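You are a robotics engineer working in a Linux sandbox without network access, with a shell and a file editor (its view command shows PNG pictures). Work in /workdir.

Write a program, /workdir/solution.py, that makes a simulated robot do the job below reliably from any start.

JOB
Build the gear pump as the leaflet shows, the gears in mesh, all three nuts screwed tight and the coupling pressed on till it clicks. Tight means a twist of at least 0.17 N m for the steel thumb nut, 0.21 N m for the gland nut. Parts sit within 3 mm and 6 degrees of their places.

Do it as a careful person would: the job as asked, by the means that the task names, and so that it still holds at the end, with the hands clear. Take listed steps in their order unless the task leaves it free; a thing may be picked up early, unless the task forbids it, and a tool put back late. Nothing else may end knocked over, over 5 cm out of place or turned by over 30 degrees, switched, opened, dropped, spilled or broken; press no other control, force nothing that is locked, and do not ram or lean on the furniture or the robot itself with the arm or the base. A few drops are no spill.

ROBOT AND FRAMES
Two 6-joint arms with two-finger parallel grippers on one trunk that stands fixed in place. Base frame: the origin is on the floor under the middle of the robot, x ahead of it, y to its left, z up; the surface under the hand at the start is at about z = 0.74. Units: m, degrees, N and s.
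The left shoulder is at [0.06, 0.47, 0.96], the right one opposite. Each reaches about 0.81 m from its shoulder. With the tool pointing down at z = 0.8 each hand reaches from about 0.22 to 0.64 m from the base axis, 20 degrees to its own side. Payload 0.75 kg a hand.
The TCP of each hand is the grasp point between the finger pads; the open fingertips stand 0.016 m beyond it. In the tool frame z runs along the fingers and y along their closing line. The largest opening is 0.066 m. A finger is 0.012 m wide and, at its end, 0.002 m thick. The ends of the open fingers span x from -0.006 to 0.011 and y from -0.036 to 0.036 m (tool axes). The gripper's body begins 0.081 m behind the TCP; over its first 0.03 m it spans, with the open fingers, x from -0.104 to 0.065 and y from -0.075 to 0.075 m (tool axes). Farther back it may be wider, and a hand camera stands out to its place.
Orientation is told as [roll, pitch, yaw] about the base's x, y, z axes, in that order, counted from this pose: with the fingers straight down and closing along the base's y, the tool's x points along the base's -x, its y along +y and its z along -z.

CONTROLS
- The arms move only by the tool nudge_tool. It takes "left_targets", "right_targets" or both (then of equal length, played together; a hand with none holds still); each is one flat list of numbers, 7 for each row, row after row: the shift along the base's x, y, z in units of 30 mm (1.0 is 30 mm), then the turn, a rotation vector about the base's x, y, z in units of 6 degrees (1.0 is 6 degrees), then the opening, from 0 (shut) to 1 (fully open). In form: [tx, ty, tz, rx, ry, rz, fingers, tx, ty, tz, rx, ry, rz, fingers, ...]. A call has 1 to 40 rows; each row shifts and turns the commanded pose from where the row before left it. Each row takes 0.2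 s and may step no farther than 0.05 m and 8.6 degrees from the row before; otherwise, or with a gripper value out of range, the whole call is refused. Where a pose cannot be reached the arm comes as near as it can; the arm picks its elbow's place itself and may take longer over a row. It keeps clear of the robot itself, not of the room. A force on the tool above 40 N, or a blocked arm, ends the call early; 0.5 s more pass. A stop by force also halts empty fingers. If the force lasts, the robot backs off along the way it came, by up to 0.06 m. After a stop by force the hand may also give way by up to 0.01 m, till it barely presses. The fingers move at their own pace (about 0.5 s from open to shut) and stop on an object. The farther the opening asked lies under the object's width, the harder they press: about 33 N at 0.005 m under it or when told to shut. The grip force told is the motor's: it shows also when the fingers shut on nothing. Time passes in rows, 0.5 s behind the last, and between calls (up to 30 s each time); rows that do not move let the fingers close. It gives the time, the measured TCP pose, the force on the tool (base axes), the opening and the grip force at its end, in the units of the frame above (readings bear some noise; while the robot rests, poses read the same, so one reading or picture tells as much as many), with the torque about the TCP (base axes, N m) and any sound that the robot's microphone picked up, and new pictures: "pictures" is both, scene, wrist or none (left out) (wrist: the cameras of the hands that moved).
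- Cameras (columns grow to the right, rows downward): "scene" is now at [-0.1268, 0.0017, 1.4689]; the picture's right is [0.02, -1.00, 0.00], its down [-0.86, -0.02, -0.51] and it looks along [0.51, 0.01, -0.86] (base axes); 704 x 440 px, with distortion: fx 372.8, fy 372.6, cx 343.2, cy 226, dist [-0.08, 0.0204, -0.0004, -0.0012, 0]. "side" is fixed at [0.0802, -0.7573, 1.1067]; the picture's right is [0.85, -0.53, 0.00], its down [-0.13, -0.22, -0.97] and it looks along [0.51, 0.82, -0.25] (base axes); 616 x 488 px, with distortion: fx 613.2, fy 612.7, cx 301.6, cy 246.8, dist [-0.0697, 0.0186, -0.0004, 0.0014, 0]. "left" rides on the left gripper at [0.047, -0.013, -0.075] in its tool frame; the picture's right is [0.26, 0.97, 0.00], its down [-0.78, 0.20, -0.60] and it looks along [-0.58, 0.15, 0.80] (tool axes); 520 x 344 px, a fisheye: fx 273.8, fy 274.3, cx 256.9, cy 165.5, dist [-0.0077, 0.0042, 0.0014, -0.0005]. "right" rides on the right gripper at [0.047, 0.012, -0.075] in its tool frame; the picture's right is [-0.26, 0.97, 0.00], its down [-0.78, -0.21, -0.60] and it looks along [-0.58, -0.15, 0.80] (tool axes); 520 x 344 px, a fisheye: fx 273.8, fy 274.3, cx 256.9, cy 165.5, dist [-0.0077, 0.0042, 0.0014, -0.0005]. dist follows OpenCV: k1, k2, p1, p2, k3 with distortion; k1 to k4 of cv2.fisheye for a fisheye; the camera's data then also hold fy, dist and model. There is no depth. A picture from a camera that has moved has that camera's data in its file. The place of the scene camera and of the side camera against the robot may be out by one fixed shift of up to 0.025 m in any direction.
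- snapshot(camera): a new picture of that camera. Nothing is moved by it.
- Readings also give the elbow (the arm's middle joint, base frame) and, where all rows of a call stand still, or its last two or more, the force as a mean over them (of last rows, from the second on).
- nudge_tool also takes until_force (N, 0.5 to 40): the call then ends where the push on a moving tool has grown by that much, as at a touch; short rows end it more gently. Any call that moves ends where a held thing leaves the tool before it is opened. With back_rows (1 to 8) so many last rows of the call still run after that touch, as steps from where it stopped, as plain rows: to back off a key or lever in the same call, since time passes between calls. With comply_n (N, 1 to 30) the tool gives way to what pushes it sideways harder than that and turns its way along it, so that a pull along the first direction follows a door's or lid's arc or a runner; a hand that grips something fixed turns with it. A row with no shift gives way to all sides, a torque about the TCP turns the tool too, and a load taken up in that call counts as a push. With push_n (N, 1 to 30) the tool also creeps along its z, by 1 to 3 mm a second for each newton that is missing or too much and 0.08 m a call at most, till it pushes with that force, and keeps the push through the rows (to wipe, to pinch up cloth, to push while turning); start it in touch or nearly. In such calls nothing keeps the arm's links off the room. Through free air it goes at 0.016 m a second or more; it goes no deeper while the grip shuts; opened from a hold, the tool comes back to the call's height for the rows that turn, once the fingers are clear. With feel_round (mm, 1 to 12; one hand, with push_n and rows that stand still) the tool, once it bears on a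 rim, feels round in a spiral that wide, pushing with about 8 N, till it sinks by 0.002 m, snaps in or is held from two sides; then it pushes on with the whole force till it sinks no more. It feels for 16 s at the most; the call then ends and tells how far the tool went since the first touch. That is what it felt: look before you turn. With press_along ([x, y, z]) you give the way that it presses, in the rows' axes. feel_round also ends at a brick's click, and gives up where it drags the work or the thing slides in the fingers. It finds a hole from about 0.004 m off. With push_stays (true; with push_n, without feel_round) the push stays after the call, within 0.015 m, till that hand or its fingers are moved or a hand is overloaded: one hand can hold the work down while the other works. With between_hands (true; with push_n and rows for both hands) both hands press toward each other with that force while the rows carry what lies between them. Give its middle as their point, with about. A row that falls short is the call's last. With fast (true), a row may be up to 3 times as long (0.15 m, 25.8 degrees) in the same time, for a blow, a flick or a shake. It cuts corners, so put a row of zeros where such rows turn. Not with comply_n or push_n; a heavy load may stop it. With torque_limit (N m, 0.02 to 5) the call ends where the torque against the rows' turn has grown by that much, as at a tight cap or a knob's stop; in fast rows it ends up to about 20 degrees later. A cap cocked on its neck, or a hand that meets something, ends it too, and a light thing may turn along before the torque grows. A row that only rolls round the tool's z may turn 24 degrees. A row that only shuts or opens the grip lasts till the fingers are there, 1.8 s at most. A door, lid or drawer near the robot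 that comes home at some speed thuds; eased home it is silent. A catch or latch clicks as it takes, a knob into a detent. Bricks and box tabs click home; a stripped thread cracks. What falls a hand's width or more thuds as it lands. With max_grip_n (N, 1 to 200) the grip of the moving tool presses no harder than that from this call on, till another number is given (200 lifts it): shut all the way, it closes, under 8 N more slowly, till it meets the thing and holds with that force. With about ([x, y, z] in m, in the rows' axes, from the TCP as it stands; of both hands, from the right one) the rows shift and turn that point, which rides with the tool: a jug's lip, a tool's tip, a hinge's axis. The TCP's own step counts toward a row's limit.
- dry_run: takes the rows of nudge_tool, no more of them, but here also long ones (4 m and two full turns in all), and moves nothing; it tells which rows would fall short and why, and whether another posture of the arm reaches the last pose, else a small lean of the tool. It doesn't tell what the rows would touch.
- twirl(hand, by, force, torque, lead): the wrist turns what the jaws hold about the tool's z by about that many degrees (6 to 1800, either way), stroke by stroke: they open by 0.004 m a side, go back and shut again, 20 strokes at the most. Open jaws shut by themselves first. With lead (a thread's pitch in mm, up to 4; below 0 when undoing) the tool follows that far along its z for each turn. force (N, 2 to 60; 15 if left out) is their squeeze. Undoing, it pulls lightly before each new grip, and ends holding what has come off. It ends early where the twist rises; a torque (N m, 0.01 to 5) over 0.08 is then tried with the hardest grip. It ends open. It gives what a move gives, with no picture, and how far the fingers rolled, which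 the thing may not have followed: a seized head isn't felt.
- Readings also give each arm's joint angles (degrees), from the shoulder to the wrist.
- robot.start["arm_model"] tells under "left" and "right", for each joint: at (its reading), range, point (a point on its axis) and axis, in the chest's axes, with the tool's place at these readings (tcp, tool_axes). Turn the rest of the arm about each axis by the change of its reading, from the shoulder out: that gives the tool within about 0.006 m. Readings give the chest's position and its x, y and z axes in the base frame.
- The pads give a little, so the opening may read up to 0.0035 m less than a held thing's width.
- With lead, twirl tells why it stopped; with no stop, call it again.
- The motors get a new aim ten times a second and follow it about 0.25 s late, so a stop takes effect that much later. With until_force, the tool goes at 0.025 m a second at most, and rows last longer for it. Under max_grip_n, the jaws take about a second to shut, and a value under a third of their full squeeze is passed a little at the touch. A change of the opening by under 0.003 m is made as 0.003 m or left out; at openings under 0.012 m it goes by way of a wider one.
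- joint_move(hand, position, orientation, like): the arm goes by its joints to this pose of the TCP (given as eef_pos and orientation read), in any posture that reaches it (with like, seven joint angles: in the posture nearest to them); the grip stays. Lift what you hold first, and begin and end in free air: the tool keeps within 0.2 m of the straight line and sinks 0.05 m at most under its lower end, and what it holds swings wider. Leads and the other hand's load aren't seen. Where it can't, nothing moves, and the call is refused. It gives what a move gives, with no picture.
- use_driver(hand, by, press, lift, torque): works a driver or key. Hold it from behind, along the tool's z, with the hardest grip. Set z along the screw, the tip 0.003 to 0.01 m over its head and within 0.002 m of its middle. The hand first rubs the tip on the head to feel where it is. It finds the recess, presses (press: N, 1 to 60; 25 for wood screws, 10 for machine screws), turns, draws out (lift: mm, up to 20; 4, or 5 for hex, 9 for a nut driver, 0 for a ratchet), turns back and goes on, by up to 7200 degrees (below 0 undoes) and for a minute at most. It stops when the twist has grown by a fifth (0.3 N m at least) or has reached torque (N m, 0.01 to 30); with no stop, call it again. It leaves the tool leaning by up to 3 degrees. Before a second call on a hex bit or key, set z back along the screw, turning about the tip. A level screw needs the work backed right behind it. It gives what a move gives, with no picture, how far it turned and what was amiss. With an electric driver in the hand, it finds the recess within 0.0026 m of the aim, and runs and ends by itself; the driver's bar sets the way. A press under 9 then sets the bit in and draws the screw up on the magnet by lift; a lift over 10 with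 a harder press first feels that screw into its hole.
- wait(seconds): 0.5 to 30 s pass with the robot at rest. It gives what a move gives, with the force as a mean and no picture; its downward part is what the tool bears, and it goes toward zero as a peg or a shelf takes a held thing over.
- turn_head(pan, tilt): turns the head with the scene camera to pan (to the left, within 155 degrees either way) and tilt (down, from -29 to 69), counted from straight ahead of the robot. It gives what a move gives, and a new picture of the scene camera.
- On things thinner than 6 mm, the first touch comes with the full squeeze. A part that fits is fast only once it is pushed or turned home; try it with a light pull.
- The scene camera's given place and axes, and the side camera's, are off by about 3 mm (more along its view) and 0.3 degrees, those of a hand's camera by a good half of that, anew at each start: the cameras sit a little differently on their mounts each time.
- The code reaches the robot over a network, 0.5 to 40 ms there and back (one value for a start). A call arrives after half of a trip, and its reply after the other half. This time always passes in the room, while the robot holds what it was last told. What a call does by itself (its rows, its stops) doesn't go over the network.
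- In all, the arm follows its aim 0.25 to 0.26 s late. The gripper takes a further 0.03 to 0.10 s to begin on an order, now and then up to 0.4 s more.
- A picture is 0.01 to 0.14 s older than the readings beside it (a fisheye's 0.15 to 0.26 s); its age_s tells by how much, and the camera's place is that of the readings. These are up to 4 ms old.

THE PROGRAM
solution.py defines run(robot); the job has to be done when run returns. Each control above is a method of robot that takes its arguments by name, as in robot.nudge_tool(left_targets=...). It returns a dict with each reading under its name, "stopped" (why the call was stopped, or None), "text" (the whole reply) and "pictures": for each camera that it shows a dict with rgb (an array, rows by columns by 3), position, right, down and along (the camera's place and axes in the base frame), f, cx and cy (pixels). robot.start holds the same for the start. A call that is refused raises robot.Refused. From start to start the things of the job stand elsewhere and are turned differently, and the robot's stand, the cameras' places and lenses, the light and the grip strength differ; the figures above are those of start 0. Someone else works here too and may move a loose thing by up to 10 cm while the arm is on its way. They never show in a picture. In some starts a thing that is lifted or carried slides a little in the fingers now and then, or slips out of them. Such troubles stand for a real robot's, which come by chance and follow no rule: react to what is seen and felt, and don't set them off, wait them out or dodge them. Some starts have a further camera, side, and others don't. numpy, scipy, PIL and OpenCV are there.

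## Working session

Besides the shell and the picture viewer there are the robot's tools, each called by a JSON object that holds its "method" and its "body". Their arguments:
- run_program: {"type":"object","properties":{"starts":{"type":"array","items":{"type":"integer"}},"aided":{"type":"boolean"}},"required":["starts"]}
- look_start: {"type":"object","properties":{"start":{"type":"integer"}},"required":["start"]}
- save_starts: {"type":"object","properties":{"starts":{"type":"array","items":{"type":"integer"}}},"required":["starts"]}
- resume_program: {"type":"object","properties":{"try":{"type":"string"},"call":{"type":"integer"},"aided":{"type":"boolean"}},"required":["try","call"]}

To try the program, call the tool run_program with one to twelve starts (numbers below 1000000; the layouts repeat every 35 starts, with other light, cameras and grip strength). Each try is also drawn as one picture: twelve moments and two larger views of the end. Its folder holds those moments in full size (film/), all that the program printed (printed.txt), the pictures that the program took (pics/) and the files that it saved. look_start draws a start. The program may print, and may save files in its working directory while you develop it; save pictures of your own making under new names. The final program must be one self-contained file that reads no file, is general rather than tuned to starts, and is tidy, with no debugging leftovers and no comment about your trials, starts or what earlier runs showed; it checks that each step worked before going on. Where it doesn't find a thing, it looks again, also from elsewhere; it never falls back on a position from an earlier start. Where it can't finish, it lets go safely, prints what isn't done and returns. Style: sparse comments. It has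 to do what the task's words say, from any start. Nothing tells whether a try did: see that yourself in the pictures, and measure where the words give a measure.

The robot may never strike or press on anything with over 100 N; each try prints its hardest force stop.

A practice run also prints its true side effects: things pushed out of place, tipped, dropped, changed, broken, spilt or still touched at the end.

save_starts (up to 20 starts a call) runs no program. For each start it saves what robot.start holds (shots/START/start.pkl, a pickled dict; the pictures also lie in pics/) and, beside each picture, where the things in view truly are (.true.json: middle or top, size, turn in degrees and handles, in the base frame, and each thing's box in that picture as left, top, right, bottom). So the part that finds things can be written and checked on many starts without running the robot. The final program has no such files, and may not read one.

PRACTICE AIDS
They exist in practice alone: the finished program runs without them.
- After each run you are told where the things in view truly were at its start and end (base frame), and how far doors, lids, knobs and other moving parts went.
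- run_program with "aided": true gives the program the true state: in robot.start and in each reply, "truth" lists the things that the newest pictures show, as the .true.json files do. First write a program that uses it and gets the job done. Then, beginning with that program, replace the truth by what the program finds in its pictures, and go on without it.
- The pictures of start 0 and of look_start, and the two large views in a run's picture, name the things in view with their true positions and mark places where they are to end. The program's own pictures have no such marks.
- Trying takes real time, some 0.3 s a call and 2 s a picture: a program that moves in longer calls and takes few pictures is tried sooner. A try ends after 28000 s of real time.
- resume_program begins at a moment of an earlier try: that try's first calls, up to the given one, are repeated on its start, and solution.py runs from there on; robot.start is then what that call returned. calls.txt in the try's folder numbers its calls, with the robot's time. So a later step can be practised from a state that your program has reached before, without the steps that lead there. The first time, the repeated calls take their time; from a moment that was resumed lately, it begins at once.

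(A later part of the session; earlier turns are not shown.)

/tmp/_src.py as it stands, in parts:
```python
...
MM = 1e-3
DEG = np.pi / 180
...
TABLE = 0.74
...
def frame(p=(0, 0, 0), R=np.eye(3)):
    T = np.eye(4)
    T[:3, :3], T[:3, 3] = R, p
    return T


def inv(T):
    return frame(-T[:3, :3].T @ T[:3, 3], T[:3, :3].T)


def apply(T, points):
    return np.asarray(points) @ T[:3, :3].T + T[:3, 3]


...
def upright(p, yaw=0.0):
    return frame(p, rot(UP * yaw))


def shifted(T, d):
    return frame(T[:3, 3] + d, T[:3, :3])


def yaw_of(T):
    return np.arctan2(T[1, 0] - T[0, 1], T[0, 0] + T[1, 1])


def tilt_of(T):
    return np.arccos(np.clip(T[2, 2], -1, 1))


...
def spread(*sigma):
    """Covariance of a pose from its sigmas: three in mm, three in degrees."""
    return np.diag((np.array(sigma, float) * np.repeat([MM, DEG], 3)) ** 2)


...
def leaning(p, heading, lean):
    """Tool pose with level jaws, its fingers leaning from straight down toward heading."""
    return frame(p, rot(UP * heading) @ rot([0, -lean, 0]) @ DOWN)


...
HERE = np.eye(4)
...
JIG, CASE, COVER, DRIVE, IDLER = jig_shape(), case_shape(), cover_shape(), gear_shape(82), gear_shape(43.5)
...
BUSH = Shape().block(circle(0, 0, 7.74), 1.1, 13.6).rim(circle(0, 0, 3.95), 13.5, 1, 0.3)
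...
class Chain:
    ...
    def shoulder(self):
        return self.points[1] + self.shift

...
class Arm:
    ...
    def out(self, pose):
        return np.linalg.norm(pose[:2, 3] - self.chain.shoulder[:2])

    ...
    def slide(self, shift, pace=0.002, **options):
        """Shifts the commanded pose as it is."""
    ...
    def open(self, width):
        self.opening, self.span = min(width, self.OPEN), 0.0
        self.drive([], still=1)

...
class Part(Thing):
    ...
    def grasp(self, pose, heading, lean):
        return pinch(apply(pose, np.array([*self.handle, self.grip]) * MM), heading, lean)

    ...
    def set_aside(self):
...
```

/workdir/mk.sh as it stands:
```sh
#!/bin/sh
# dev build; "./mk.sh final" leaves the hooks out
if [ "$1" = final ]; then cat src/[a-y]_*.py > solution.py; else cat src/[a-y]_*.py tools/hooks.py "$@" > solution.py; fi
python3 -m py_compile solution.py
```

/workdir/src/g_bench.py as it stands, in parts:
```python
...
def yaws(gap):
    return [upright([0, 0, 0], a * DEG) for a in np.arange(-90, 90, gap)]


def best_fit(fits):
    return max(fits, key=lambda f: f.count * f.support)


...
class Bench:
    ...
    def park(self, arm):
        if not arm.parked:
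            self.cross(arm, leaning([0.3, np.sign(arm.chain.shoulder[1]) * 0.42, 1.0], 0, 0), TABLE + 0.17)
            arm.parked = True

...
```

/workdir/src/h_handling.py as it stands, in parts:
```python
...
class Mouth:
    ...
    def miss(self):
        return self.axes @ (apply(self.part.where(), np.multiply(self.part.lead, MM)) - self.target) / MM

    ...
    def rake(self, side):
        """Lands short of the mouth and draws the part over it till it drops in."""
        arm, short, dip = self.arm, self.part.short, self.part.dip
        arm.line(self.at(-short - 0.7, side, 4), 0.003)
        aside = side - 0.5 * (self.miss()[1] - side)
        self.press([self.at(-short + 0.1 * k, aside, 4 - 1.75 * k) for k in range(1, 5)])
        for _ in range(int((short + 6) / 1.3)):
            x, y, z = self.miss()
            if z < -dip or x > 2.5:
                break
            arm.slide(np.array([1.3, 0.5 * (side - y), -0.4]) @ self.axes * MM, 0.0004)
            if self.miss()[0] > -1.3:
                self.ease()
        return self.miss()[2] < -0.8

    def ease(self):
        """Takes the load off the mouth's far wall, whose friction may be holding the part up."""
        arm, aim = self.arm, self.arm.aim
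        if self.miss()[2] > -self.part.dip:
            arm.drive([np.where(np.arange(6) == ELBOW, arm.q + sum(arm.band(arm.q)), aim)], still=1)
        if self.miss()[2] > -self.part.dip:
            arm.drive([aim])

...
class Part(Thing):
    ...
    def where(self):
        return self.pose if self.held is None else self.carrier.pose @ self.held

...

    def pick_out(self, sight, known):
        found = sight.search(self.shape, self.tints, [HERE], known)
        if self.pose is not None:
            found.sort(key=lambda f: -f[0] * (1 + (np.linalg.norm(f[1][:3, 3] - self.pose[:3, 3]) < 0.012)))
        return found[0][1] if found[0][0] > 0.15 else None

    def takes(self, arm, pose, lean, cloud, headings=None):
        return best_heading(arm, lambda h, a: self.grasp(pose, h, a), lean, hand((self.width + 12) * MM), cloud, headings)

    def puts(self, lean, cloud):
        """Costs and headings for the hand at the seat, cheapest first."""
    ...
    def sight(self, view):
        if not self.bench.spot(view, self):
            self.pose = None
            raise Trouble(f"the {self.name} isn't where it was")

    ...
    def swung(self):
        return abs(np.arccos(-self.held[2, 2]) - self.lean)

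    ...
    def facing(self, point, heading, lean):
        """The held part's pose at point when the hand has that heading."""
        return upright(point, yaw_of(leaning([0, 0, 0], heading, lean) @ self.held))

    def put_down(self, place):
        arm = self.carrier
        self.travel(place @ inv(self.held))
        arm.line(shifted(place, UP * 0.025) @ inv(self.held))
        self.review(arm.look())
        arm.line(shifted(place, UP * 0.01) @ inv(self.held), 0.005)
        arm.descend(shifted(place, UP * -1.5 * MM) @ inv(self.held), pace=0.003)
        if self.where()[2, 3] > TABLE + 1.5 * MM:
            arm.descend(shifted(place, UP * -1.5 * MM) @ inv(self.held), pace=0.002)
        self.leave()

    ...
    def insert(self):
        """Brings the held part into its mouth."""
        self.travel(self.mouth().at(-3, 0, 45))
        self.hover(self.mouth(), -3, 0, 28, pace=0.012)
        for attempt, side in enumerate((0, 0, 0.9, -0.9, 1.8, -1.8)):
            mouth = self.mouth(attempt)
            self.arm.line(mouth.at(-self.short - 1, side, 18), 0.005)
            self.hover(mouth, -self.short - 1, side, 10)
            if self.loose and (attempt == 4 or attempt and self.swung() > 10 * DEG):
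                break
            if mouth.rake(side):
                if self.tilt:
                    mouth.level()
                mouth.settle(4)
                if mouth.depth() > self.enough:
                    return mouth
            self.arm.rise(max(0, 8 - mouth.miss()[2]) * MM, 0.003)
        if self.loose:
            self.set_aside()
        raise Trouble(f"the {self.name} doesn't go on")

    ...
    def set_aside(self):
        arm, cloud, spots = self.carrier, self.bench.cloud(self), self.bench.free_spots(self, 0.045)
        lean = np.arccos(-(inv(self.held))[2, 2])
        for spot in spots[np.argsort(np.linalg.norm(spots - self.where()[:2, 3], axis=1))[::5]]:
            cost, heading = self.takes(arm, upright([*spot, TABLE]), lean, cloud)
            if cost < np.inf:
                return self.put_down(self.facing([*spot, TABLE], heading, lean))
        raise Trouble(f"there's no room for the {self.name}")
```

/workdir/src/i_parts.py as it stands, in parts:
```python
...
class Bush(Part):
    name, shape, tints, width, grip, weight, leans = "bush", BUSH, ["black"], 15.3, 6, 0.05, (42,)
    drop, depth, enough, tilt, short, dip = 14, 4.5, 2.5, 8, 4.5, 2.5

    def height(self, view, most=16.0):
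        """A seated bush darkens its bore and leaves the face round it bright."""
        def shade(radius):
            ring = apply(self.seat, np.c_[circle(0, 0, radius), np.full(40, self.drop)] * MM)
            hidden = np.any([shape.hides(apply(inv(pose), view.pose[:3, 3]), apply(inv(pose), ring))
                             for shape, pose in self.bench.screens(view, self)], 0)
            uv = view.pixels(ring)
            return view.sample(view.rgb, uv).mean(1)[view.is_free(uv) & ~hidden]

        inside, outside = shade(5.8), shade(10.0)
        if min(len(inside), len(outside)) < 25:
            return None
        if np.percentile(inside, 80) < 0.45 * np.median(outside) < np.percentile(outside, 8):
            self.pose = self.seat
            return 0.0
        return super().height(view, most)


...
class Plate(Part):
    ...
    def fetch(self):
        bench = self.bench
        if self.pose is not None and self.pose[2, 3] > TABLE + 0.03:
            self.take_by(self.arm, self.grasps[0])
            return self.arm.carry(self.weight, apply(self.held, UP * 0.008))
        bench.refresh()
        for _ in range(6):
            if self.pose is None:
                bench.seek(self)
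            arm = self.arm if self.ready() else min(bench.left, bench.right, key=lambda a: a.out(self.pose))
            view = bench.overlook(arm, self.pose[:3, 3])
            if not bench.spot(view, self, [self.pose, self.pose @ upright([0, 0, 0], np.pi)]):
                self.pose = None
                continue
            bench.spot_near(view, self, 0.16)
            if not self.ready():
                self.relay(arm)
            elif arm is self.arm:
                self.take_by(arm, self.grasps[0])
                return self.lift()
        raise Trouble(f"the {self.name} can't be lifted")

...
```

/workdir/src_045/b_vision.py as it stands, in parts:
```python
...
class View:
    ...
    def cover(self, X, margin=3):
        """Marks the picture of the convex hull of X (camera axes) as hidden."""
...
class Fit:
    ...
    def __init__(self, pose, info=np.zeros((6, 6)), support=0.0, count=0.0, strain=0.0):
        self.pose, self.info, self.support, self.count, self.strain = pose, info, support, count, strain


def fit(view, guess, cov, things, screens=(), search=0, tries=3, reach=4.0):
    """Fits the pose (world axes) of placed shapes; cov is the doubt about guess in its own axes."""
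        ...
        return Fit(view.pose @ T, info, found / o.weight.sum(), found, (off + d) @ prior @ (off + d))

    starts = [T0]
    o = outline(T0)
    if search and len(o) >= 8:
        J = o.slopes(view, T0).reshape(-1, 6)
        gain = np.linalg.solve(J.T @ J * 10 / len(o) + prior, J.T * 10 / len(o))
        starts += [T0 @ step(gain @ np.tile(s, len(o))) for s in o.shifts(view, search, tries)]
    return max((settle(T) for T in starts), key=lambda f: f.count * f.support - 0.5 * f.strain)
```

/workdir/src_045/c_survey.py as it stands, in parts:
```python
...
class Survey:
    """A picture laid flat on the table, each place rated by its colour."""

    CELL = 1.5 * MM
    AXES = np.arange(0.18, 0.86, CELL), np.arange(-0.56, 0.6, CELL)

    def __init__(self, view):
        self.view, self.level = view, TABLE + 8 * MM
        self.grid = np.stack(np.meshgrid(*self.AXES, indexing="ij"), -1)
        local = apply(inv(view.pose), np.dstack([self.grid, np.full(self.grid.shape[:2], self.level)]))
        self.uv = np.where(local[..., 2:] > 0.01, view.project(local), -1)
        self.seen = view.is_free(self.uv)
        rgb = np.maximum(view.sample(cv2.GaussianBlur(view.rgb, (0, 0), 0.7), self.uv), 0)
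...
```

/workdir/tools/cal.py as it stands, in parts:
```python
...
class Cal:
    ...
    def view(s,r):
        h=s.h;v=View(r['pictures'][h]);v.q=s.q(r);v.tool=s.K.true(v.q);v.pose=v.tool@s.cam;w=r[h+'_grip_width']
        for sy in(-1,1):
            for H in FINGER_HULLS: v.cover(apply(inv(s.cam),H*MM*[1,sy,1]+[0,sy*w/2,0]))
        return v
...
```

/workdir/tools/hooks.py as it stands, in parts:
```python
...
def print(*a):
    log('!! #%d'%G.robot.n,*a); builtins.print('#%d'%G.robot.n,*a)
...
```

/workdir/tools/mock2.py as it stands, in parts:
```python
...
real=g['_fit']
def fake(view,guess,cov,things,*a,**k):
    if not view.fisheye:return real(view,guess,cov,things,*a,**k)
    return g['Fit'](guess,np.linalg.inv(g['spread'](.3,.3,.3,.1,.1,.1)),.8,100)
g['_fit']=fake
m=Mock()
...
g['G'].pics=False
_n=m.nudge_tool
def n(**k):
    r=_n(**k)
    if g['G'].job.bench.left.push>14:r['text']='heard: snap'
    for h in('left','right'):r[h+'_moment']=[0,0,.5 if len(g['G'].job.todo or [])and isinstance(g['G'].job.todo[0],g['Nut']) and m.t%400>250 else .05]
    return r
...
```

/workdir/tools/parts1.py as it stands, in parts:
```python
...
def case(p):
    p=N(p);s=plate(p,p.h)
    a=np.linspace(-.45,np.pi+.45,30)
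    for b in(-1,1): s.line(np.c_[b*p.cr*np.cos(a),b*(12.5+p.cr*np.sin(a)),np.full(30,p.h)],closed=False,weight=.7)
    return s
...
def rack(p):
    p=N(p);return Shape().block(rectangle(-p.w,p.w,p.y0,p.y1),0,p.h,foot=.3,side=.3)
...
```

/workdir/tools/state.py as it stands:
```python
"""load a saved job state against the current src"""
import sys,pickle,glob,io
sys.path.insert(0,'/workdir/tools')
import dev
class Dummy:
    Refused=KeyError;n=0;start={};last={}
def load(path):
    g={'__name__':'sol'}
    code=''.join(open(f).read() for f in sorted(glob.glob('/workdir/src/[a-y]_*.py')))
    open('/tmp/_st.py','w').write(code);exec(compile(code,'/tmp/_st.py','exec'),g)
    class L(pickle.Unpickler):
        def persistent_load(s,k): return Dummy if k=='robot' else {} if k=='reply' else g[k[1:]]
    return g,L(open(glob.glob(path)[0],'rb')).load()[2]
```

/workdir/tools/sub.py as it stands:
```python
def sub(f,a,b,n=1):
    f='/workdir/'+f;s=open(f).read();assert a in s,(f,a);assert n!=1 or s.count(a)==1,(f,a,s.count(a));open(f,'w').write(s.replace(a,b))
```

```bash
cd /workdir && cp -r src src_047 && cat > /tmp/fix3.py <<'E'
import sys;sys.path.insert(0,'/workdir/tools')
from sub import sub
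H,P='src/h_handling.py','src/i_parts.py'
sub(H,'''        for _ in range(int((short + 6) / 1.3)):
            x, y, z = self.miss()
            if z < -dip or x > 2.5:
                break
            arm.slide(np.array([1.3, 0.5 * (side - y), -0.4]) @ self.axes * MM, 0.0004)
            if self.miss()[0] > -1.3:
                self.ease()
        return self.miss()[2] < -0.8
''','''        stalls = 0
        for _ in range(int((short + 6) / 1.3)):
            x, y, z = self.miss()
            if z < -dip or x > 2.5 or stalls > (0 if z < -1.5 else 2):
                break
            arm.slide(np.array([1.3, 0.5 * (side - y), -0.4]) @ self.axes * MM, 0.0004)
            now = self.miss()
            stalls = stalls + 1 if now[0] < x + 0.4 else 0
            if now[0] > -1.3 or stalls and now[2] < -0.8:
                self.ease()
        return self.miss()[2] < -0.8
''')
sub(H,'''            if self.loose and (attempt == 4 or attempt and self.swung() > 10 * DEG):''','''            if self.loose and (attempt == 4 or self.swung() > (10 if attempt else 16) * DEG):''')
sub(H,'''        lean = np.arccos(-(inv(self.held))[2, 2])
        for spot in spots[np.argsort(np.linalg.norm(spots - self.where()[:2, 3], axis=1))[::5]]:
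            cost, heading = self.takes(arm, upright([*spot, TABLE]), lean, cloud)
            if cost < np.inf:
                return self.put_down(self.facing([*spot, TABLE], heading, lean))
''','''        lean = np.clip(np.arccos(-self.held[2, 2]), 25 * DEG, 50 * DEG)
        for spot in spots[np.argsort(np.linalg.norm(spots - self.where()[:2, 3], axis=1))[::5]]:
            cost, heading = self.takes(arm, upright([*spot, TABLE]), lean, cloud)
            if cost < np.inf:
                turn = (leaning([0, 0, 0], heading, lean) @ self.held)[:3, :3]
                return self.put_down(frame([*spot, TABLE - (self.shape.cloud @ turn[2]).min(initial=0)], turn))
''')
sub(H,'''        if self.where()[2, 3] > TABLE + 1.5 * MM:''','''        if self.where()[2, 3] > place[2, 3] + 1.5 * MM:''')
sub(P,'"bush", BUSH, ["black"], 15.3, 6, 0.05','"bush", BUSH, ["black"], 15.3, 7, 0.05')
sub(P,'''    def pick_out(self, sight, known):
        """The plates share their outline; their edges tell which is which, and which way round."""
        kinds = [t.shape for t in self.bench.things if t.loose and isinstance(t, Plate)]
        for score, guess in sight.search(CASE, self.tints, yaws(6), known)[:2]:
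            found, shape = max(((fit(sight.view, guess @ upright([0, 0, 0], a), spread(3, 3, 0.5, 0.2, 0.2, 4), [(shape, HERE)],
                                     search=2, reach=2), shape) for shape in kinds for a in (0, np.pi)), key=lambda f: f[0].support)
            if score > 0.15 and shape is self.shape and found.support > 0.5:
                return upright([*found.pose[:2, 3], TABLE], yaw_of(found.pose))
        return None
''','''    def likeness(self, view, guess):
        """The plates share their outline; their edges tell which is which, and which way round."""
        fits = {t: best_fit(fit(view, guess @ upright([0, 0, 0], a), spread(3, 3, 0.5, 0.2, 0.2, 4), [(t.shape, HERE)],
                                search=2, reach=2) for a in (0, np.pi))
                for t in self.bench.things if t is self or t.loose and isinstance(t, Plate)}
        own = fits.pop(self)
        return own.merit / max([1] + [f.merit for f in fits.values()]) * (own.support > 0.45), own.pose

    def pick_out(self, sight, known):
        odds, pose = max((self.likeness(sight.view, guess) for score, guess in sight.search(CASE, self.tints, yaws(6), known)[:2]
                          if score > 0.15), key=price, default=(0, None))
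        return upright([*pose[:2, 3], TABLE], yaw_of(pose)) if odds > 0.9 else None
''')
sub(P,'''            if not bench.spot(view, self, [self.pose, self.pose @ upright([0, 0, 0], np.pi)]):
''','''            turned_round = self.pose @ upright([0, 0, 0], np.pi)
            if not bench.spot(view, self, [self.pose, turned_round]) or self.likeness(view, self.pose)[0] < 0.9:
''')
sub('src/b_vision.py','''        self.pose, self.info, self.support, self.count, self.strain = pose, info, support, count, strain
''','''        self.pose, self.info, self.support, self.count, self.strain = pose, info, support, count, strain
        self.merit = count * support
''')
sub('src/b_vision.py','f.count * f.support - 0.5 * f.strain','f.merit - 0.5 * f.strain')
sub('src/g_bench.py','key=lambda f: f.count * f.support)','key=lambda f: f.merit)')
sub('src/g_bench.py','np.sign(arm.chain.shoulder[1]) * 0.42','np.sign(arm.chain.shoulder[1]) * 0.45')
sub('src/c_survey.py','np.arange(-0.56, 0.6, CELL)','np.arange(-0.52, 0.56, CELL)')
E
python3 /tmp/fix3.py && cat > /tmp/t9.py <<'E'
import sys;sys.path.insert(0,'/workdir/tools')
from dev import *
import state
for r in sorted(glob.glob('runs/04[67]_start*')):
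    try:g,job=state.load(r+'/states/004*')
    except IndexError:continue
    B=job.bench;case,cover=job.todo[4],job.todo[7];T=[case.pose,cover.pose]
    for f in sorted(glob.glob(r+'/pics/*scene.png'))[1:3]:
        p=json.load(open(f[:-4]+'.json'));p['rgb']=np.array(Image.open(f).convert('RGB'));v=g['View'](p);v.pose=shifted(v.pose,B.eye_shift)
        S=g['Survey'](v);known=[(g['JIG'],B.jig.pose),(g['RACK'],B.rack.pose)];out=[]
        for score,guess in S.search(g['CASE'],['grey'],yaws(6),known)[:2]:
            k=int(np.argmin([np.linalg.norm(guess[:3,3]-t[:3,3]) for t in T]))
            out.append((('case','cover')[k],round(float(score),2),[round(float(q.likeness(v,guess)[0]),2) for q in(case,cover)]))
        print(r[5:],f[-13:-10],sorted(out))
E
python3 /tmp/t9.py
```

```text
046_start0 008 [('case', 0.59, [1.4, 0.71]), ('cover', 0.71, [0.67, 1.5])]
046_start0 102 [('case', 0.59, [1.34, 0.75]), ('cover', 0.71, [0.69, 1.45])]
046_start10 008 [('case', 0.57, [1.51, 0.66]), ('cover', 0.7, [0.53, 1.87])]
046_start10 209 [('case', 0.57, [1.41, 0.71]), ('cover', 0.71, [0.5, 1.98])]
046_start11 008 [('case', 0.58, [1.69, 0.59]), ('cover', 0.7, [0.46, 2.18])]
046_start11 218 [('case', 0.58, [1.64, 0.61]), ('cover', 0.7, [0.42, 2.39])]
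046_start12 008 [('case', 0.58, [1.42, 0.7]), ('cover', 0.67, [0.56, 1.78])]
046_start12 207 [('case', 0.58, [1.49, 0.67]), ('cover', 0.67, [0.58, 1.73])]
046_start13 008 [('case', 0.59, [1.65, 0.61]), ('cover', 0.69, [0.6, 1.68])]
046_start13 107 [('case', 0.6, [1.44, 0.7]), ('cover', 0.69, [0.57, 1.75])]
046_start14 008 [('case', 0.58, [1.36, 0.74]), ('cover', 0.7, [0.58, 1.71])]
046_start14 123 [('cover', 0.22, [0.0, 0.0]), ('cover', 0.27, [0.0, 0.0])]
046_start15 008 [('case', 0.55, [1.52, 0.66]), ('cover', 0.72, [0.62, 1.61])]
046_start15 103 [('cover', 0.2, [0.0, 0.0]), ('cover', 0.26, [0.0, 0.0])]
046_start16 008 [('case', 0.59, [1.52, 0.66]), ('cover', 0.68, [0.46, 2.16])]
046_start16 204 [('case', 0.6, [1.57, 0.64]), ('cover', 0.69, [0.57, 1.77])]
046_start5 008 [('case', 0.57, [1.53, 0.66]), ('cover', 0.69, [0.47, 2.14])]
046_start5 159 [('cover', 0.21, [0.0, 0.0]), ('cover', 0.26, [0.0, 0.0])]
046_start7 008 [('case', 0.58, [1.42, 0.7]), ('cover', 0.69, [0.58, 1.72])]
046_start7 211 [('case', 0.58, [1.45, 0.69]), ('cover', 0.7, [0.47, 2.12])]
046_start8 008 [('case', 0.58, [1.48, 0.68]), ('cover', 0.71, [0.72, 1.39])]
046_start8 228 [('case', 0.58, [1.51, 0.66]), ('cover', 0.7, [0.71, 1.41])]
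046_start9 008 [('case', 0.57, [1.42, 0.71]), ('cover', 0.67, [0.54, 1.84])]
046_start9 211 [('case', 0.57, [1.41, 0.71]), ('cover', 0.68, [0.43, 2.32])]
047_start0 008 [('case', 0.59, [1.42, 0.71]), ('cover', 0.71, [0.58, 1.73])]
047_start13 008 [('case', 0.6, [1.59, 0.63]), ('cover', 0.69, [0.68, 1.47])]
047_start14 008 [('case', 0.58, [1.43, 0.7]), ('cover', 0.69, [0.59, 1.7])]
047_start17 008 [('case', 0.57, [1.44, 0.69]), ('cover', 0.66, [0.51, 1.94])]
047_start17 106 [('case', 0.57, [1.54, 0.65]), ('cover', 0.66, [0.52, 1.93])]
047_start18 008 [('case', 0.58, [1.34, 0.75]), ('cover', 0.69, [0.54, 1.85])]
047_start19 008 [('case', 0.55, [1.38, 0.73]), ('cover', 0.69, [0.44, 2.25])]
047_start20 008 [('case', 0.6, [1.29, 0.78]), ('cover', 0.7, [0.75, 1.33])]
047_start20 110 [('case', 0.59, [1.29, 0.77]), ('cover', 0.69, [0.92, 1.09])]
047_start5 008 [('case', 0.58, [1.51, 0.66]), ('cover', 0.7, [0.47, 2.12])]
```

```bash
cd /workdir && ls runs/046_start14/pics/*scene.png; cat runs/046_start14/pics/123_scene.json | tr -d ' \n' | cut -c1-400; echo;  cat runs/046_start14/pics/008_scene.json | tr -d ' \n' | cut -c1-400; echo; grep -n "turn_head" runs/046_start14/calls.txt | head; grep survey runs/046_start14/log.txt | sed -n 10,20p | cut -c1-150
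```

```text
runs/046_start14/pics/000_scene.png
runs/046_start14/pics/008_scene.png
runs/046_start14/pics/1123_scene.png
runs/046_start14/pics/1157_scene.png
runs/046_start14/pics/258_scene.png
runs/046_start14/pics/419_scene.png

{"position":[-0.1114,-0.0,1.4863],"right":[-0.0004,-1.0,0.0],"down":[-0.7429,0.0003,-0.6694],"along":[0.6694,-0.0003,-0.7429],"f":361.7,"cx":343.2,"cy":226.0,"fy":361.5,"dist":[-0.08,0.0204,-0.0004,-0.0012,0],"model":"radial","age_s":0.036}

7:7 10.7 s turn_head
222:222 311.6 s turn_head
373:373 532.4 s turn_head
1056:1056 1687.3 s turn_head
1090:1090 1742.1 s turn_head
    survey #222 gear case [ 484.5 -147.9   -5.8] TRUE at [ -74. -176.] foot 0 tilt 0 yaw -96.0 | mine-true [-0.3 -0.1  0. ]
    survey #222 cover [ 639.3 -185.1  -36.7] TRUE at [  81. -213.] foot 0 tilt 0 yaw -127.0 | mine-true [-0.5 -0.5 -0.4]
    survey #222 thumb nut [ 412.5 -185.     0. ] TRUE at [-150. -210.] foot 0 tilt 0 yaw -99.0 | mine-true [ 3.7 -3.  -0.2]
    survey #222 thumb nut [472.5 -12.5   0. ] TRUE at [-92. -40.] foot 0 tilt 0 yaw -108.0 | mine-true [ 6.  -0.6 -0.2]
    survey #222 seal [423.8 205.2  -0. ] TRUE at [-132.  180.] foot 0 tilt 0 yaw -83.0 | mine-true [-2.2 -2.8  0.9]
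    survey #222 gland nut [ 432.  -279.5    0. ] TRUE at [-126. -308.] foot 0 tilt 0 yaw -78.0 | mine-true [-1.   0.5 -0.2]
    survey #222 coupling [361.5 332.5   0. ] TRUE at [-197.  300.] foot 0 tilt 0 yaw -86.0 | mine-true [0.7 4.6 0. ]
    survey #373 cover [ 639.7 -185.1  -36.9] TRUE at [  81. -213.] foot 0 tilt 0 yaw -127.0 | mine-true [-0.2 -0.5 -0.8]
    survey #373 thumb nut [ 412.5 -185.     0. ] TRUE at [-150. -210.] foot 0 tilt 0 yaw -99.0 | mine-true [ 3.7 -3.  -0.2]
    survey #373 thumb nut [472.5 -12.5   0. ] TRUE at [-92. -40.] foot 0 tilt 0 yaw -108.0 | mine-true [ 6.  -0.6 -0.2]
    survey #373 seal [423.8 205.2  -0. ] TRUE at [-132.  180.] foot 0 tilt 0 yaw -83.0 | mine-true [-2.2 -2.8  0.9]cat: runs/046_start14/pics/123_scene.json: No such file or directory
```

View /workdir/runs/046_start14/pics/123_scene.png

```text
The path /workdir/runs/046_start14/pics/123_scene.png does not exist. Please provide a valid path.
```

```bash
cd /workdir && python3 - <<'E'
import sys;sys.path.insert(0,'/workdir/tools')
from sub import sub
sub('tools/mock2.py',"and m.t%400>250 else .05]","and nshut(g['G'].job.todo[0])>40 else .05]")
sub('tools/mock2.py',"_n=m.nudge_tool\n","_n=m.nudge_tool\ndef nshut(p):\n    p.__dict__['_k']=p.__dict__.get('_k',0)+.1;return p._k*1.5\n")
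sub('tools/mock2.py',"    if not view.fisheye:return real(view,guess,cov,things,*a,**k)\n","    if not view.fisheye:return real(view,guess,cov,things,*a,**k)\n")
E
./mk.sh && python3 tools/mock2.py 2>&1 | tail -5; cat > /tmp/t10.py <<'E'
import sys;sys.path.insert(0,'/workdir/tools')
import state,numpy as np
g,job=state.load('runs/047_start20/states/0085*');globals().update({k:v for k,v in g.items() if not k.startswith('__')})
p=job.todo[0];p.carrier=p.arm;p.pose=None
for lean in(42,60,86):
    p.held=inv(p.grasp(upright([.5,0,.8]),0,lean*DEG))@upright([.5,0,.8])
    p.put_down=lambda P:print(lean,P[:3,3],tilt_of(P)/DEG,apply(P,p.shape.cloud)[:,2].min())
    p.set_aside()
E
python3 /tmp/t10.py
```

```text
#961 the pump is built
42 [0.46 0.03 0.74] 8.537736462515939e-07 0.7416
60 [0.46 0.03 0.74] 10.000000000000012 0.7402316555096775
86 [0.46 0.03 0.74] 36.00000000000002 0.74
```

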